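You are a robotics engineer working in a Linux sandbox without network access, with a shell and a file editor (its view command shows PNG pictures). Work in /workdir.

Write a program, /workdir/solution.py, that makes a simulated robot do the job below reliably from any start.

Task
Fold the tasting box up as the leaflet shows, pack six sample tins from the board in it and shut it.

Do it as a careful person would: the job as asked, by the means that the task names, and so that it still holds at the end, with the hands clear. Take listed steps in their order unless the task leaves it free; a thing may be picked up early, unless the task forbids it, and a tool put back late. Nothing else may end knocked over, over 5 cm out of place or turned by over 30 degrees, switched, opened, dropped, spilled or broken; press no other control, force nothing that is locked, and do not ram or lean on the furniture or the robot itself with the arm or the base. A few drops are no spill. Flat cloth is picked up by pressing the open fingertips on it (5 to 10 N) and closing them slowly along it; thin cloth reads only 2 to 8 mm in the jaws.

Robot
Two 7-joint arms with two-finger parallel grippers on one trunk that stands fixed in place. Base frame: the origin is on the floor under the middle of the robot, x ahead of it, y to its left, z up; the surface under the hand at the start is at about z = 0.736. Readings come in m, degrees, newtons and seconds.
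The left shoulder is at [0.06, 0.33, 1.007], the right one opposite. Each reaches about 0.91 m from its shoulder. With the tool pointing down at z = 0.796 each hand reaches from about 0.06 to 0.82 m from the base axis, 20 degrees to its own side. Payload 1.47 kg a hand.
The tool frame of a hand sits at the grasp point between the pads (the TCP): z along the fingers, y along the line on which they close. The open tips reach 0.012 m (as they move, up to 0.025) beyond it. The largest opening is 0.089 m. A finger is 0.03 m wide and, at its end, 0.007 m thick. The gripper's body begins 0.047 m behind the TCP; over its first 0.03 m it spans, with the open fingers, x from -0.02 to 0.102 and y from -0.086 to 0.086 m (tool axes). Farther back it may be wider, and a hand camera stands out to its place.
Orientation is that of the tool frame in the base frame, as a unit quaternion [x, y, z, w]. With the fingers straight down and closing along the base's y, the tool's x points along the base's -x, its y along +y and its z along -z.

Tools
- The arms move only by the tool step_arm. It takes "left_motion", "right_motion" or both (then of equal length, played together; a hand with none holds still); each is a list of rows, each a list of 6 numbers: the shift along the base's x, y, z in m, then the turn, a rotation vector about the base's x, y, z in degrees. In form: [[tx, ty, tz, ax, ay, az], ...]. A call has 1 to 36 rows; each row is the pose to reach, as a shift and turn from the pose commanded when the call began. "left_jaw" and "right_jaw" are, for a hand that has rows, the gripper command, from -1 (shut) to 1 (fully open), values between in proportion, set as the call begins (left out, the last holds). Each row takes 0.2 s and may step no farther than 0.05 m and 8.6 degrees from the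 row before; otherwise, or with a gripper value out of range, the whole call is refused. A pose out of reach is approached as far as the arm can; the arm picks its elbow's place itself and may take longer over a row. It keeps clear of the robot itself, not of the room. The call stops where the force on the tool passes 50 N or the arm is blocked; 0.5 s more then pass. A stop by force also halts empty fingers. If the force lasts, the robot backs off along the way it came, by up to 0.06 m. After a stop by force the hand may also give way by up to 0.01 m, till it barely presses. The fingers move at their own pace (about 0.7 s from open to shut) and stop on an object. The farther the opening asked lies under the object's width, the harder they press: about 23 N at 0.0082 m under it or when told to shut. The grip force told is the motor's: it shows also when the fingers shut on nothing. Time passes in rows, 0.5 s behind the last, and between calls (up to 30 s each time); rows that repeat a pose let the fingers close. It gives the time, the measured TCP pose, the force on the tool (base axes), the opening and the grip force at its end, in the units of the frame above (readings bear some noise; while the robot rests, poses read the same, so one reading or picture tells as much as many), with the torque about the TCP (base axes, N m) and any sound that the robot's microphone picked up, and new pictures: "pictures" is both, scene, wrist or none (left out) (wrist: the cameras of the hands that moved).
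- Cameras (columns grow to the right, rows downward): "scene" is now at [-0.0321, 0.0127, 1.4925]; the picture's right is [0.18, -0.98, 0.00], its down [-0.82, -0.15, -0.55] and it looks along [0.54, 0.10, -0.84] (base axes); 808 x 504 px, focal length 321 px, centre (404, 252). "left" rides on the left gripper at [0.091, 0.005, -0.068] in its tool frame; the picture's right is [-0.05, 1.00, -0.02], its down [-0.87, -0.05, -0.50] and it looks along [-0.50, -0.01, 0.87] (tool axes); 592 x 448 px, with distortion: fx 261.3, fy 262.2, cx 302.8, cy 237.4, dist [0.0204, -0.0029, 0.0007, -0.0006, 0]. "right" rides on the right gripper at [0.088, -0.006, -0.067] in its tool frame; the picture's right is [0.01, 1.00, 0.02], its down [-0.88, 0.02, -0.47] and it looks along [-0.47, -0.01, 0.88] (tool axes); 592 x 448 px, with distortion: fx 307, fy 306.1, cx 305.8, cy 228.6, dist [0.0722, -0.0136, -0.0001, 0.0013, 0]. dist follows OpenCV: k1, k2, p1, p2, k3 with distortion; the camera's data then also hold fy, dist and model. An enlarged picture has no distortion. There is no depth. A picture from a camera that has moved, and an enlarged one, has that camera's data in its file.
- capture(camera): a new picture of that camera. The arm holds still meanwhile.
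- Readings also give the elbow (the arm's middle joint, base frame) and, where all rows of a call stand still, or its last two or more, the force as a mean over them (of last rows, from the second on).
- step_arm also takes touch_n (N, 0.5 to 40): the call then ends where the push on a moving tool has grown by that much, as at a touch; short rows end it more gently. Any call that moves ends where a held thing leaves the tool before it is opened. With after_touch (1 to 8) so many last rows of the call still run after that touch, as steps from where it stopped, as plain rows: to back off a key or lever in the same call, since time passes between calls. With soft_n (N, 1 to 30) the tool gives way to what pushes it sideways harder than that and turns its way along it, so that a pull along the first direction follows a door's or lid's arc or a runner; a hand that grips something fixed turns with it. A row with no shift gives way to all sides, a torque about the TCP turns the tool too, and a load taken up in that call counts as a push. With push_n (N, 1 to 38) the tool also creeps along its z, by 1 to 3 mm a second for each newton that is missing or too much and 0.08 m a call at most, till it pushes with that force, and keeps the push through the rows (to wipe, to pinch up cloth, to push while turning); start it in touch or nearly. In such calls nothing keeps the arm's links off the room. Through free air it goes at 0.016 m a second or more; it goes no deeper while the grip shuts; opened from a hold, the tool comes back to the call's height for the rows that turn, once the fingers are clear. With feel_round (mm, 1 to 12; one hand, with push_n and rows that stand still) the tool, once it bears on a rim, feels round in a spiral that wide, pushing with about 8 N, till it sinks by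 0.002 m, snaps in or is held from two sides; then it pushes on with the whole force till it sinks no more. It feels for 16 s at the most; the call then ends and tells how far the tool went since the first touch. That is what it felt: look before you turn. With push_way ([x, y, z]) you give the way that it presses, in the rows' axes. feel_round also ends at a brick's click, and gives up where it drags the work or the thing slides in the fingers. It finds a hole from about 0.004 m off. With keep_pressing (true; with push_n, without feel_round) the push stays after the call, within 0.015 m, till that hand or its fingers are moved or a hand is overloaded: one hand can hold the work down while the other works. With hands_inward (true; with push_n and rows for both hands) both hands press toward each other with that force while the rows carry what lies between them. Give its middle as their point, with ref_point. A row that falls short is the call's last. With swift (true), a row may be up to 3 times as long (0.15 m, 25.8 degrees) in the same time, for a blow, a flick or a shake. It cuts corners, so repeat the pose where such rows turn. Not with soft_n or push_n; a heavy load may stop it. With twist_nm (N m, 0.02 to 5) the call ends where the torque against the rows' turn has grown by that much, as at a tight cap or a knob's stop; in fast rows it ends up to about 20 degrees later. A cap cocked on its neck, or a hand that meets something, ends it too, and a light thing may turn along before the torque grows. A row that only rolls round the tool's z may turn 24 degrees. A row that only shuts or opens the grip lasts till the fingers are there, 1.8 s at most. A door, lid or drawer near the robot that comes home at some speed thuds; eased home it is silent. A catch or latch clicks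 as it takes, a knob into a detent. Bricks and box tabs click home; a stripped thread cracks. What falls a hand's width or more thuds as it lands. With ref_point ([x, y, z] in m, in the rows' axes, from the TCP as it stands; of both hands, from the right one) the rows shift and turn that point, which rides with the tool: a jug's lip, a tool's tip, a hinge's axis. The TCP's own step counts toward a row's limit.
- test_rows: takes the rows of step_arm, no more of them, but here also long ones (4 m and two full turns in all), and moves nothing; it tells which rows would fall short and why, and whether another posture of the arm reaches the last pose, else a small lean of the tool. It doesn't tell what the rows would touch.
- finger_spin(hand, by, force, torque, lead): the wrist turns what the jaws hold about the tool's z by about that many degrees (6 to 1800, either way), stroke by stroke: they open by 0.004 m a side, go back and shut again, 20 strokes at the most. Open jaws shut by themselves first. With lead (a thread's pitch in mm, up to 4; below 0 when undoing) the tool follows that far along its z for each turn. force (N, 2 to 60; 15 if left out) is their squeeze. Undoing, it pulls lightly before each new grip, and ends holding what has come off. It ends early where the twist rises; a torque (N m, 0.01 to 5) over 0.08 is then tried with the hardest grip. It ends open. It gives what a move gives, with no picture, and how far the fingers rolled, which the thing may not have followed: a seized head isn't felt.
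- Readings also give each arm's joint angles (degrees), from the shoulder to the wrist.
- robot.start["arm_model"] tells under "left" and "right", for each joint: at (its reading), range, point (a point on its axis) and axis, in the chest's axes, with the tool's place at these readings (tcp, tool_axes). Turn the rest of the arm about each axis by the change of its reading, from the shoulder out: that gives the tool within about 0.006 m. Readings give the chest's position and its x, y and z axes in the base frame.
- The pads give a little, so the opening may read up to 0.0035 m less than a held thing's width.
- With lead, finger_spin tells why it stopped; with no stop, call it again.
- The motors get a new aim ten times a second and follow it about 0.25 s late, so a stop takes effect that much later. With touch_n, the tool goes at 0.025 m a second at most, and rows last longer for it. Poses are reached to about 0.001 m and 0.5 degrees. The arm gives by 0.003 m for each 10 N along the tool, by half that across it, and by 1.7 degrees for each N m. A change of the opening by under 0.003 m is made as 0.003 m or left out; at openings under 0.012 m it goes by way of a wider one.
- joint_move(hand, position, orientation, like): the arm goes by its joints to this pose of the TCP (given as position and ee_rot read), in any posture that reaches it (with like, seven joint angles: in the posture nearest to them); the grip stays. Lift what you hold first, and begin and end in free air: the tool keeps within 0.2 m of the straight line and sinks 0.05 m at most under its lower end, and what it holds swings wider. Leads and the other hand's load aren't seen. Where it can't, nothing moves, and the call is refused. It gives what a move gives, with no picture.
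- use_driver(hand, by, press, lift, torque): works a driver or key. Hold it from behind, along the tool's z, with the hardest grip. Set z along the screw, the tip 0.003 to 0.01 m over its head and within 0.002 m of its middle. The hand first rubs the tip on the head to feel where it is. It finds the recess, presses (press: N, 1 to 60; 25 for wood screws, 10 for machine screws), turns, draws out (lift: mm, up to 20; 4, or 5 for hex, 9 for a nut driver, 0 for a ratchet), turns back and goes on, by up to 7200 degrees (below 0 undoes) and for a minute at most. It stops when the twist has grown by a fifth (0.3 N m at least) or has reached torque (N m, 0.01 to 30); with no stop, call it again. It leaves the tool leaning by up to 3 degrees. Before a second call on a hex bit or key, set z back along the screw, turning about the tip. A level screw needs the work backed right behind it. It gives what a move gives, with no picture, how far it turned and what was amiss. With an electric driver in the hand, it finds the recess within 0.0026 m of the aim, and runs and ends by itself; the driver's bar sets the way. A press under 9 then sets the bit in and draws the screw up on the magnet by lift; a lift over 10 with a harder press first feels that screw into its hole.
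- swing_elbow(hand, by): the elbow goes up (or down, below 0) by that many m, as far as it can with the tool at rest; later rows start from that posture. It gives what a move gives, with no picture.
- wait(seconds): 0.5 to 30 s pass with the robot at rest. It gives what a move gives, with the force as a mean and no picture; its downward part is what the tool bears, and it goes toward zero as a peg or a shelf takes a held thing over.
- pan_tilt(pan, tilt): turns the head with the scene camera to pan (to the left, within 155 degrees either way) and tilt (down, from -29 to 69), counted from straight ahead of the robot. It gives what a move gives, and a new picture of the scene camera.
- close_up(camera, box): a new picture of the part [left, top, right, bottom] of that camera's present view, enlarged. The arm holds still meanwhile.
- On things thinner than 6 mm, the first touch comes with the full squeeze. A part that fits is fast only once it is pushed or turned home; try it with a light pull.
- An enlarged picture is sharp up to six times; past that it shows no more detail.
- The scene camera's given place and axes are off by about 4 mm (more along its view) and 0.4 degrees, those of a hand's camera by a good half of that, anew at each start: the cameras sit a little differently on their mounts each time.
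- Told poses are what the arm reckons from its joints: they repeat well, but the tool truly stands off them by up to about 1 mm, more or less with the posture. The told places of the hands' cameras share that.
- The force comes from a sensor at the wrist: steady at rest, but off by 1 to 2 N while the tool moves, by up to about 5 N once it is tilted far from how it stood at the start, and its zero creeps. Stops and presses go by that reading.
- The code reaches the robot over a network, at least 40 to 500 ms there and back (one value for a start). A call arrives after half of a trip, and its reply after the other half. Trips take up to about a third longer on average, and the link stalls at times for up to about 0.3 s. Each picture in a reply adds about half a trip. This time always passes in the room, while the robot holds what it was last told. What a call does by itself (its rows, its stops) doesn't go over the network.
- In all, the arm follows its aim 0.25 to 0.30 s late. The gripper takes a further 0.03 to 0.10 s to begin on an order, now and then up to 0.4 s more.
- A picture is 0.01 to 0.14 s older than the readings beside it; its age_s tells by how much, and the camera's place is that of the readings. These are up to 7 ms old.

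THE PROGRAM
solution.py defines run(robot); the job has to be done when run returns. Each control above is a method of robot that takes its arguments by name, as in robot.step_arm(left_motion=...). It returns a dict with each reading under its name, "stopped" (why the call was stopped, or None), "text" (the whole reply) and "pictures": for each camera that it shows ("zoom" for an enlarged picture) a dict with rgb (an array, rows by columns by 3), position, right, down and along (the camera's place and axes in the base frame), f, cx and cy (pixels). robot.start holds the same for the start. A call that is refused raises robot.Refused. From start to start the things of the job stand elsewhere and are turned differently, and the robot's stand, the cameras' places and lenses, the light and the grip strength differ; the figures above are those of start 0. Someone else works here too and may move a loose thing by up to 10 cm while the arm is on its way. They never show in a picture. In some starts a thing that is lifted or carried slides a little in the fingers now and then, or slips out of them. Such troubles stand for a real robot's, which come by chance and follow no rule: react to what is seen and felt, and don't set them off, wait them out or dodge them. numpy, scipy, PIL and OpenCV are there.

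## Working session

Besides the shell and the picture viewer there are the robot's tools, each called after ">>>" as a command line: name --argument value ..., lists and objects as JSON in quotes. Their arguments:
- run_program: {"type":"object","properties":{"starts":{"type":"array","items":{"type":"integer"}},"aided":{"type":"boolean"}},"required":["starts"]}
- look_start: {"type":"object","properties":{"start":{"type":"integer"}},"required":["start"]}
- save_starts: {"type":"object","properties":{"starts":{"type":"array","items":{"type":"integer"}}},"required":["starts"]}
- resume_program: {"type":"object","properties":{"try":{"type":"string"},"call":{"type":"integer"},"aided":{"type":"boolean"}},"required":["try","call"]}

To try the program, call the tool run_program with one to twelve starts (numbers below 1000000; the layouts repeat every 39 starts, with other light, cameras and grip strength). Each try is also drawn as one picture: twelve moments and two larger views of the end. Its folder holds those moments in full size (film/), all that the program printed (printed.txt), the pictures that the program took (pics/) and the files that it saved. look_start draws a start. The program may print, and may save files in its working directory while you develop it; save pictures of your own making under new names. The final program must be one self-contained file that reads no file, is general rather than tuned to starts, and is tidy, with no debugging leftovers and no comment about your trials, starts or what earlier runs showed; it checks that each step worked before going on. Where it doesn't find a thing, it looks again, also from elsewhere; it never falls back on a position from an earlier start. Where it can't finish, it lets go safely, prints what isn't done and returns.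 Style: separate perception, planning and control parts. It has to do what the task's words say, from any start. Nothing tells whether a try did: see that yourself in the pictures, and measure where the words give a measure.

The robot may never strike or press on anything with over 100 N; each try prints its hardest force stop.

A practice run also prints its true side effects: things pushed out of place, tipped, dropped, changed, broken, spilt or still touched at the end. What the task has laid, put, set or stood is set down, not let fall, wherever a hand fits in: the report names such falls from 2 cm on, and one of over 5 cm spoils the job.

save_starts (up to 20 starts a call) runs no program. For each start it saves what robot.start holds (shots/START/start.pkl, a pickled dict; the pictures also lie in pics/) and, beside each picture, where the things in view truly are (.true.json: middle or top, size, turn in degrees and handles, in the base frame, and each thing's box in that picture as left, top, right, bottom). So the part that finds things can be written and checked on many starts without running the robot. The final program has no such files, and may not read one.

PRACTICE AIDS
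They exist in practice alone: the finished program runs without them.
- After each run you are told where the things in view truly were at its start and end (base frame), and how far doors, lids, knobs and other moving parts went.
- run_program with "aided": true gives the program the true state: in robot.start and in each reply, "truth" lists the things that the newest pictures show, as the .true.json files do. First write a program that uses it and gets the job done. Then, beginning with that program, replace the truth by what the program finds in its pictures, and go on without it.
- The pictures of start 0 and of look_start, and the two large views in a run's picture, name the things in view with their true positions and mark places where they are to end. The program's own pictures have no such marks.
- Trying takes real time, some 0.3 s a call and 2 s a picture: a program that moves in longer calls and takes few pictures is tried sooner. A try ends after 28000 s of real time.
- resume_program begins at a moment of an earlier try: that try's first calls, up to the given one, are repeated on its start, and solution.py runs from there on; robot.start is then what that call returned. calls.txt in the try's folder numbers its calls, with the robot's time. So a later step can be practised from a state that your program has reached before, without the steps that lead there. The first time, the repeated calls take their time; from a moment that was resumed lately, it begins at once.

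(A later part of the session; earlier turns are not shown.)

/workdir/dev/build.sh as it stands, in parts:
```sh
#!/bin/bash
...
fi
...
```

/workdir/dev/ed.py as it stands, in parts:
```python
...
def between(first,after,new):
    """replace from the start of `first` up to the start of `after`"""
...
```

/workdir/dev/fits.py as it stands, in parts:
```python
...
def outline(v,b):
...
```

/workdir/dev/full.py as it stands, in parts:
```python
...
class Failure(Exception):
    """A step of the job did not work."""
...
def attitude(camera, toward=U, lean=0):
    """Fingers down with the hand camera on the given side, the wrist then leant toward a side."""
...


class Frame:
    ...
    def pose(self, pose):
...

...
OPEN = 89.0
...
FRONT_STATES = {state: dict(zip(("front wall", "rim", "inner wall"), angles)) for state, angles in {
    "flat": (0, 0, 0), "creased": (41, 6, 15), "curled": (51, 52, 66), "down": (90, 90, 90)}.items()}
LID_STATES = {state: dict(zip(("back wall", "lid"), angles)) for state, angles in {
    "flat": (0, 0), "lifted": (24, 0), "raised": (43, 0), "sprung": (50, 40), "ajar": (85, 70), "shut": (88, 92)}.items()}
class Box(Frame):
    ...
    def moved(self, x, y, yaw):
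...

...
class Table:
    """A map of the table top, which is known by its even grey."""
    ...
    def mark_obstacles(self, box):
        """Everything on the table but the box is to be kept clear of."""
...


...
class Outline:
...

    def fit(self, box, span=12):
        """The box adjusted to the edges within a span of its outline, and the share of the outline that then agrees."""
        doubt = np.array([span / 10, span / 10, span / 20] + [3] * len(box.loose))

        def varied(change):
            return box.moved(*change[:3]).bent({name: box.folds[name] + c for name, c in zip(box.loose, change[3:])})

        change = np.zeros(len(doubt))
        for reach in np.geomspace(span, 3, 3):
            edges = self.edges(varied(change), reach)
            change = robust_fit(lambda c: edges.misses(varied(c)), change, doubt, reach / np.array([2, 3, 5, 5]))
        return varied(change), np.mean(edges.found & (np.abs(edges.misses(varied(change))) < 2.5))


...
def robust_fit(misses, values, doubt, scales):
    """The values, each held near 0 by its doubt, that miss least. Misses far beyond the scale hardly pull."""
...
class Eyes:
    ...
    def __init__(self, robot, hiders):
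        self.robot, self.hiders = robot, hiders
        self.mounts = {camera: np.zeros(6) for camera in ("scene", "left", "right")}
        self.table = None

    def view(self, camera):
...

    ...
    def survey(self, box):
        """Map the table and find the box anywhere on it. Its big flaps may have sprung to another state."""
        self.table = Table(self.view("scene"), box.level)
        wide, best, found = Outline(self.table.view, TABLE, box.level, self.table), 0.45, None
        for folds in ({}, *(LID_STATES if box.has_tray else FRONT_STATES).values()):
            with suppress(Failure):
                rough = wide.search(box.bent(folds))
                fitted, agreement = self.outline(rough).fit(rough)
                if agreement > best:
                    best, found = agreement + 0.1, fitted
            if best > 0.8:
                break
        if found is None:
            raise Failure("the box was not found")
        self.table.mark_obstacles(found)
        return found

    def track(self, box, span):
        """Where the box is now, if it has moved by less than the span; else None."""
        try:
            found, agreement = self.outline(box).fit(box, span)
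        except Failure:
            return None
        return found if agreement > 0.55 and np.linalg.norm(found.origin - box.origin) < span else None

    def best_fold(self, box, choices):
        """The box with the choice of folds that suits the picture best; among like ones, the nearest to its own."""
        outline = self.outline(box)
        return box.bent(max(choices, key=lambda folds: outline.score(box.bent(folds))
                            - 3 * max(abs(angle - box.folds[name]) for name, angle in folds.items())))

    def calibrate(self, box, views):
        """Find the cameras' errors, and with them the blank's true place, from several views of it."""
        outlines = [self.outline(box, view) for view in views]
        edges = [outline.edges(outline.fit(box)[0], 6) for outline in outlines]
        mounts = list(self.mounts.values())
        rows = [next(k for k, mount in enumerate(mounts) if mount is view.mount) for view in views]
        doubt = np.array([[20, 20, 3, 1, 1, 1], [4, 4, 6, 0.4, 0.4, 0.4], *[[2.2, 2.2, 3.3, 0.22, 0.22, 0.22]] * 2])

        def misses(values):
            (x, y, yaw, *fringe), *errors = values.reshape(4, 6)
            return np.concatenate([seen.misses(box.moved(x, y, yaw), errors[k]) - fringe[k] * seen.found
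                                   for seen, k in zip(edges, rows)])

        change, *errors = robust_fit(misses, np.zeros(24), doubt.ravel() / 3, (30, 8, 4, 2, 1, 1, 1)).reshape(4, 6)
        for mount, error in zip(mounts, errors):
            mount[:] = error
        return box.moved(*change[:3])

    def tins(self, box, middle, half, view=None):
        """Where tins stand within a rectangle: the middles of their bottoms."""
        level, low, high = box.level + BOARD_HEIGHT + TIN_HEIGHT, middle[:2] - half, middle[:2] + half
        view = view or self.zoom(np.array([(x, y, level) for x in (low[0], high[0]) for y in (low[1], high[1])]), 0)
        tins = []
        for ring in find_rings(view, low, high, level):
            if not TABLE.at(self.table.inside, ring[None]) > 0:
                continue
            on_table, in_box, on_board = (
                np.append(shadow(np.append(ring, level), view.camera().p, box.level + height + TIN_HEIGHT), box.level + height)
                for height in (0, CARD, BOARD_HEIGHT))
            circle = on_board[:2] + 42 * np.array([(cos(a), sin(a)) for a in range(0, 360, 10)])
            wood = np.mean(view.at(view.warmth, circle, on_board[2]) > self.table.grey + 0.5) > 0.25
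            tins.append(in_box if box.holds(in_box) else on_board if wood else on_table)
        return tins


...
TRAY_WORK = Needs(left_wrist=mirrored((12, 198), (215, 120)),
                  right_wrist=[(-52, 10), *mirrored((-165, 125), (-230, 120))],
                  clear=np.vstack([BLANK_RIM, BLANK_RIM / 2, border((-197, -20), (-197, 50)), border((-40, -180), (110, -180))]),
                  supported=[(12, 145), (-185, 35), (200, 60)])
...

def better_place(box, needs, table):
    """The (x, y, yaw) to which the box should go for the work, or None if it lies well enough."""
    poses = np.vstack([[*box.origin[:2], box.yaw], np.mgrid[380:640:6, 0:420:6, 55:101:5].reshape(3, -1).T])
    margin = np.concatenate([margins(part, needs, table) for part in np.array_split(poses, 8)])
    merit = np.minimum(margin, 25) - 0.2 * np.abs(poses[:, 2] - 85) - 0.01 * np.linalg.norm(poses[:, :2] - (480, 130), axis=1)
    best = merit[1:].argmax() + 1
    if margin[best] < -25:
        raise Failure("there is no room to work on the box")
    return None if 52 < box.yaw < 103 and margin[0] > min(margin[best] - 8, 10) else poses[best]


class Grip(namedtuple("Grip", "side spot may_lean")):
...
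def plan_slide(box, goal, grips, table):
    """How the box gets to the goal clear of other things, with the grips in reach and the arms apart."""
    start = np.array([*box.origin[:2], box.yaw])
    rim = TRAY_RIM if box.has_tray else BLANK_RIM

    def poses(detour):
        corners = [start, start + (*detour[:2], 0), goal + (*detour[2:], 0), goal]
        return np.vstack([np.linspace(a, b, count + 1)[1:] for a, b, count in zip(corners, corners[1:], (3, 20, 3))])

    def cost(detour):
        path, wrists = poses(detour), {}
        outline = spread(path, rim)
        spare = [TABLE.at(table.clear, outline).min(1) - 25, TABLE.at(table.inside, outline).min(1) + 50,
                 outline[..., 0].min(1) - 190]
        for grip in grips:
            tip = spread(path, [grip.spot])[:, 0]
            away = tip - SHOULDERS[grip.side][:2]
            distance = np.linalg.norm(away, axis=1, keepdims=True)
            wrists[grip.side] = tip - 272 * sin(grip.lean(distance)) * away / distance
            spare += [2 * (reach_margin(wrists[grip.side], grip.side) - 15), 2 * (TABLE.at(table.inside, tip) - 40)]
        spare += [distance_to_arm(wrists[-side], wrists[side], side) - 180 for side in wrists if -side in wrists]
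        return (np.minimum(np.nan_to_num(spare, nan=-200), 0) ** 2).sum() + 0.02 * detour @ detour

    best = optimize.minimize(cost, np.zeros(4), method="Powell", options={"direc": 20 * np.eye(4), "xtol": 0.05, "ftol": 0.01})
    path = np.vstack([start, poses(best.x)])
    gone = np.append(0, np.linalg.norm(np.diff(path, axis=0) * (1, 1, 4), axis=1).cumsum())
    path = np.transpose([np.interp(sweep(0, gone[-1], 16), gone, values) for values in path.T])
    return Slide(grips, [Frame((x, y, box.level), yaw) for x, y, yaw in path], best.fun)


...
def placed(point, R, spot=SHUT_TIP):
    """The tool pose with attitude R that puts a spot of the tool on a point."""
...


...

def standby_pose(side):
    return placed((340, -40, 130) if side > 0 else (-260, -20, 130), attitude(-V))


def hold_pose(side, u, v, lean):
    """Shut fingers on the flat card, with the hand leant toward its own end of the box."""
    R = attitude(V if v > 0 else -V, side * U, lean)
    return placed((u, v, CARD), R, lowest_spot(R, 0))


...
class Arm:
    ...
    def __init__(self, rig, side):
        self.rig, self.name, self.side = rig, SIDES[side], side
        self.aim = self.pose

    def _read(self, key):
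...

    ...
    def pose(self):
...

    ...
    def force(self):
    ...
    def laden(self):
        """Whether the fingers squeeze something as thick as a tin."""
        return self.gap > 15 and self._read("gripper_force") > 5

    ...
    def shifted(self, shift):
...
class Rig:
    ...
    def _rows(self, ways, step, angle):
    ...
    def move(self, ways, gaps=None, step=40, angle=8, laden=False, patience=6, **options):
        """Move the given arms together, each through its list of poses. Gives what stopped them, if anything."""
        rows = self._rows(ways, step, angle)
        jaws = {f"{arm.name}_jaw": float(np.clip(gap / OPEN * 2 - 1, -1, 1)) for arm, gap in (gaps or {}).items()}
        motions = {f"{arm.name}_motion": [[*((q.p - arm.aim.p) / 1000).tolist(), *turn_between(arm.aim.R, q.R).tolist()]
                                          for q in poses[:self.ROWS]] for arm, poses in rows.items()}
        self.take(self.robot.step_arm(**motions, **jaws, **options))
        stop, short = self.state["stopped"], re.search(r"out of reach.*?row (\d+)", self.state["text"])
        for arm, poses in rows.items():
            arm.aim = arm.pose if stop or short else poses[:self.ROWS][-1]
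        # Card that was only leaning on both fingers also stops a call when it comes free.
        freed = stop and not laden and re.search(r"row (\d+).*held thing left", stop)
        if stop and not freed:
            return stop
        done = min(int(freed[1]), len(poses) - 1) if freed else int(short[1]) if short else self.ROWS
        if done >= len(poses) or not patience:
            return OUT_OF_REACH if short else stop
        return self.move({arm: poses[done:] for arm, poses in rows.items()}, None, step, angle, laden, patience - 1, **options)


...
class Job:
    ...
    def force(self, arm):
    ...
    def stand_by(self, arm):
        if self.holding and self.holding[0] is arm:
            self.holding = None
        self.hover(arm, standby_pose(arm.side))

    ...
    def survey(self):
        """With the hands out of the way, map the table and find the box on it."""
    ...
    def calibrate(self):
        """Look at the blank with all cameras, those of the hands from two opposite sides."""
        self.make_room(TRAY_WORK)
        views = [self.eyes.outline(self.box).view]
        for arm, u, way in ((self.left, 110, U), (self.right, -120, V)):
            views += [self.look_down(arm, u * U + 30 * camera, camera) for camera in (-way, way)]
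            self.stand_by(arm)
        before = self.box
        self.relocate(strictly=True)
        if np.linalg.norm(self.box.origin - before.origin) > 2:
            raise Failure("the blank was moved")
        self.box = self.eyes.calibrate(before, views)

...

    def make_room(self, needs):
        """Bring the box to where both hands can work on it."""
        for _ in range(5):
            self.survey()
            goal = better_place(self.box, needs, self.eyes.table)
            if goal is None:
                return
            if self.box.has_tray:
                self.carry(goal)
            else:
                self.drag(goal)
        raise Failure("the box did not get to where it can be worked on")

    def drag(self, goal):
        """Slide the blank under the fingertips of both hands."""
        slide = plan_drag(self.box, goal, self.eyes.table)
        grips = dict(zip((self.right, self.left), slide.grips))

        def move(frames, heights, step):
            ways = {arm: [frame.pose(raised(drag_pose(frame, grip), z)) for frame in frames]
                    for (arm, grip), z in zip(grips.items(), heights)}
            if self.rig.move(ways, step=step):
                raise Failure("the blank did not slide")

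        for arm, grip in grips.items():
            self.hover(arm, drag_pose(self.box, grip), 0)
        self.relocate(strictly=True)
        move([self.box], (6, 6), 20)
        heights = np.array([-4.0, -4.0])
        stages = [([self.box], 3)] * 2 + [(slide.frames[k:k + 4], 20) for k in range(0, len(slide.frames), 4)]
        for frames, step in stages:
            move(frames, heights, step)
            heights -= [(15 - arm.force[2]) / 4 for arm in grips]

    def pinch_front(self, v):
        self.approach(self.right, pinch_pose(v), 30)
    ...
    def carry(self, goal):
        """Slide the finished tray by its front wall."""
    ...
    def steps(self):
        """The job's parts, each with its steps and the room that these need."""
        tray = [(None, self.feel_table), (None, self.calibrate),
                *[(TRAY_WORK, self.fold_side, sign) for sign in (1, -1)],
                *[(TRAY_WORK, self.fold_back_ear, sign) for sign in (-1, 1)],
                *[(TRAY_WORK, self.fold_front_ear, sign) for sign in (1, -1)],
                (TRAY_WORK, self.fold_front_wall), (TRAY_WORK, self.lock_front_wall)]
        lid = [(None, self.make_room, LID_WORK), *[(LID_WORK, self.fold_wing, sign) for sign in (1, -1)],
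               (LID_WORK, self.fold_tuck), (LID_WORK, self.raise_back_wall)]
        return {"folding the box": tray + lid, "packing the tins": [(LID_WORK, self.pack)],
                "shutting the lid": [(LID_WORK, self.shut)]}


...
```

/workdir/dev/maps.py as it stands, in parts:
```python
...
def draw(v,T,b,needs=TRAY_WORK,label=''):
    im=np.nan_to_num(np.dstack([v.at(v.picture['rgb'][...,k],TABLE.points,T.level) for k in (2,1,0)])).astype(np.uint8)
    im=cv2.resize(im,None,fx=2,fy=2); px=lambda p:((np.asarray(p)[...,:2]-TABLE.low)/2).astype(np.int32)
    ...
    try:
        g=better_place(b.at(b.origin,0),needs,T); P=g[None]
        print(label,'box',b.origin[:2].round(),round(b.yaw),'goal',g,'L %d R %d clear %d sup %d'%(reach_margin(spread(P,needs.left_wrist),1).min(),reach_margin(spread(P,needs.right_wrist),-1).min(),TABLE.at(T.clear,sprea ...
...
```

```bash
cd /workdir && python3 - <<'E'
import sys; sys.path.insert(0,'dev'); from ed import *
# laden
sub('''        """Whether the fingers squeeze something as thick as a tin."""
        return self.gap > 15 and self._read("gripper_force") > 5''','''        """Whether the fingers were shut on something as thick as a tin."""
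        return self.shutting and self.gap > 15''')
sub('''SIDES[side], side
        self.aim = self.pose
''','''SIDES[side], side
        self.aim, self.shutting = self.pose, False
''')
sub('''        rows = self._rows(ways, step, angle)
        jaws = {f"{arm.name}_jaw": float(np.clip(gap / OPEN * 2 - 1, -1, 1)) for arm, gap in (gaps or {}).items()}
''','''        rows, jaws = self._rows(ways, step, angle), {}
        for arm, gap in (gaps or {}).items():
            jaws[f"{arm.name}_jaw"], arm.shutting = float(np.clip(gap / OPEN * 2 - 1, -1, 1)), gap == 0
''')
# standby
between('def standby_pose(side):','def hold_pose','''def standby_pose(box, side):
    return placed(np.array((40, 340, 130) if side > 0 else (20, -260, 130)) @ box.R, attitude(-V))


''')
sub("standby_pose(arm.side)","standby_pose(self.box, arm.side)")
# survey alternatives only for flaps that have been worked on
sub('''        for folds in ({}, *(LID_STATES if box.has_tray else FRONT_STATES).values()):
''','''        states = [folds for folds in (*FRONT_STATES.values(), *LID_STATES.values()) if folds.keys() & box.loose]
        for folds in ({}, *states):
''')
# tolerance before calibration
sub('''    def fit(self, box, span=12):
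        """The box adjusted to the edges within a span of its outline, and the share of the outline that then agrees."""''','''    def fit(self, box, span, play):
        """The box adjusted to the edges within a span of its outline, and the share of these that are then within the play."""''')
sub("np.geomspace(span, 3, 3)","np.geomspace(span, play + 0.5, 3)")
sub("(np.abs(edges.misses(varied(change))) < 2.5))","(np.abs(edges.misses(varied(change))) < play))")
sub("        self.table = None\n","        self.table, self.play = None, 6\n")
sub("self.outline(rough).fit(rough)","self.outline(rough).fit(rough, 12, self.play)")
between('    def track(self, box, span):','    def best_fold','''    def track(self, box, span):
        """Where the box is now, or None if it has moved by more than the span. Behind an arm it is taken to stay."""
        try:
            found, agreement = self.outline(box).fit(box, span, self.play)
        except Failure:
            return box
        return found if agreement > 0.55 and np.linalg.norm(found.origin - box.origin) < span + self.play else None

''')
between('    def calibrate(self, box, views):','    def tins(self','''    def calibrate(self, box, views):
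        """Find the cameras' errors, and with them the blank's true place, from several views of it."""
        mounts = list(self.mounts.values())
        rows = [next(k for k, mount in enumerate(mounts) if mount is view.mount) for view in views]
        doubt = np.array([[30, 30, 3, 1, 1, 1], [4, 4, 8, 0.4, 0.4, 0.4], *[[2.2, 2.2, 3.3, 0.22, 0.22, 0.22]] * 2])

        def misses(values):
            (x, y, yaw, *fringe), *errors = values.reshape(4, 6)
            return np.concatenate([seen.misses(box.moved(x, y, yaw), errors[k]) - fringe[k] * seen.found
                                   for seen, k in zip(edges, rows)])

        found, values = box, np.concatenate([np.zeros(6), *mounts])
        for reach in (32, 16, 8, 5):
            edges = [self.outline(found, view).edges(found, reach) for view in views]
            values = robust_fit(misses, values, doubt.ravel() / 3, reach / np.array([1, 2, 3, 5, 5]))
            change, *errors = values.reshape(4, 6)
            for mount, error in zip(mounts, errors):
                mount[:] = error
            found = box.moved(*change[:3])
            self.table = Table(self.table.view, box.level)
            self.table.mark_obstacles(found)
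        if min(np.mean(seen.found & (np.abs(seen.misses(found)) < 2.5)) for seen in edges) < 0.5:
            raise Failure("the cameras do not agree on the blank's place")
        self.play = 2.5
        return found

''')
# placing
sub("def better_place(box, needs, table):\n    \"\"\"The (x, y, yaw) to which the box should go for the work, or None if it lies well enough.\"\"\"","def better_place(box, needs, table, slack):\n    \"\"\"The (x, y, yaw) to which the box should go for the work, or None if that gains no more than the slack.\"\"\"")
sub("margin[0] > min(margin[best] - 8, 10)","margin[0] > min(margin[best], 18) - slack")
between('    def make_room(self, needs):','    def drag(self, goal):','''    def make_room(self, needs, slacks=(8, 11, 14, 18, 22, 30)):
        """Bring the box to where both hands can work on it."""
        for slack in slacks:
            self.survey()
            goal = better_place(self.box, needs, self.eyes.table, slack)
            if goal is None:
                return
            if self.box.has_tray:
                self.carry(goal)
            else:
                self.drag(goal)
        raise Failure("the box did not get to where it can be worked on")

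''')
sub('''            heights -= [(15 - arm.force[2]) / 4 for arm in grips]
''','''            heights -= [(15 - arm.force[2]) / 4 for arm in grips]
        self.rig.move({arm: [arm.shifted(np.clip(arm.aim.p - arm.pose.p, -10, 10) * (1, 1, 0))] for arm in grips})
''')
sub('''    best = optimize.minimize(cost, np.zeros(4), method="Powell", options={"direc": 20 * np.eye(4), "xtol": 0.05, "ftol": 0.01})
    path = np.vstack([start, poses(best.x)])
''','''    detour = np.zeros(4)
    if np.linalg.norm((goal - start) * (1, 1, 4)) > 60:
        detour = optimize.minimize(cost, detour, method="Powell", options={"direc": 20 * np.eye(4), "xtol": 0.05, "ftol": 0.01}).x
    path = np.vstack([start, poses(detour)])
''')
sub("for x, y, yaw in path], best.fun)","for x, y, yaw in path], cost(detour))")
sub('''        self.make_room(TRAY_WORK)
        views =''','''        self.make_room(TRAY_WORK, (30, 40, 50, 60))
        views =''')
sub("(None, self.calibrate),\n","(None, self.calibrate), (None, self.make_room, TRAY_WORK),\n")
E
sed -i 's/\.fit(b)/.fit(b,12,2.5)/; s/needs,T); P/needs,T,0); P/' dev/maps.py dev/fits.py; dev/build.sh 99 1; grep -n "capture\|close_up" runs/066_start70/calls.txt | sed -n 28,40p | cut -c1-100; ls runs/066_start70/pics | grep png | sed -n 28,44p | tr '\n' ' '
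```

```text
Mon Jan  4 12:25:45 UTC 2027
64:64 86.6 s close_up
67:67 92.0 s close_up
79:79 109.4 s capture
80:80 109.9 s close_up
81:81 110.4 s close_up
82:82 110.9 s close_up
83:83 111.4 s close_up
84:84 111.9 s close_up
85:85 112.2 s close_up
88:88 115.5 s capture
91:91 119.4 s capture
95:95 125.3 s capture
98:98 129.4 s capture
073_zoom.png 074_zoom.png 075_zoom.png 076_zoom.png 077_zoom.png 081_zoom.png 096_scene.png 097_zoom.png 098_zoom.png 099_zoom.png 100_zoom.png 101_zoom.png 102_zoom.png 106_left.png 109_left.png 114_right.png 117_right.png 
```

```bash
cd /workdir && ls && ls dev && wc -l src/*.py
```

```text
__pycache__
bak
dev
pics
runs
shots
solution.py
src
start0
view
a_old.py
aid.py
boards.py
build.sh
comp.py
d_old.py
e1.py
e10.py
e11.py
e12.py
e2.py
e3.py
e4.py
e5.py
e6.py
e7.py
e8.py
e9.py
ed.py
ex.sh
far.py
fits.py
full.py
job1.py
job2.py
last.sh
lg.sh
lib0.py
maps.py
mk.sh
mos.py
p1.py
p2.py
p3.py
p4.py
rect.py
resid.py
spy.py
sum.sh
survey.py
t1.py
t2.py
t3.py
t4.py
top.py
  219 src/a_geometry.py
  353 src/b_perception.py
  121 src/c_planning.py
  207 src/c_ways.py
  174 src/d_control.py
  493 src/e_job.py
 1567 total
```

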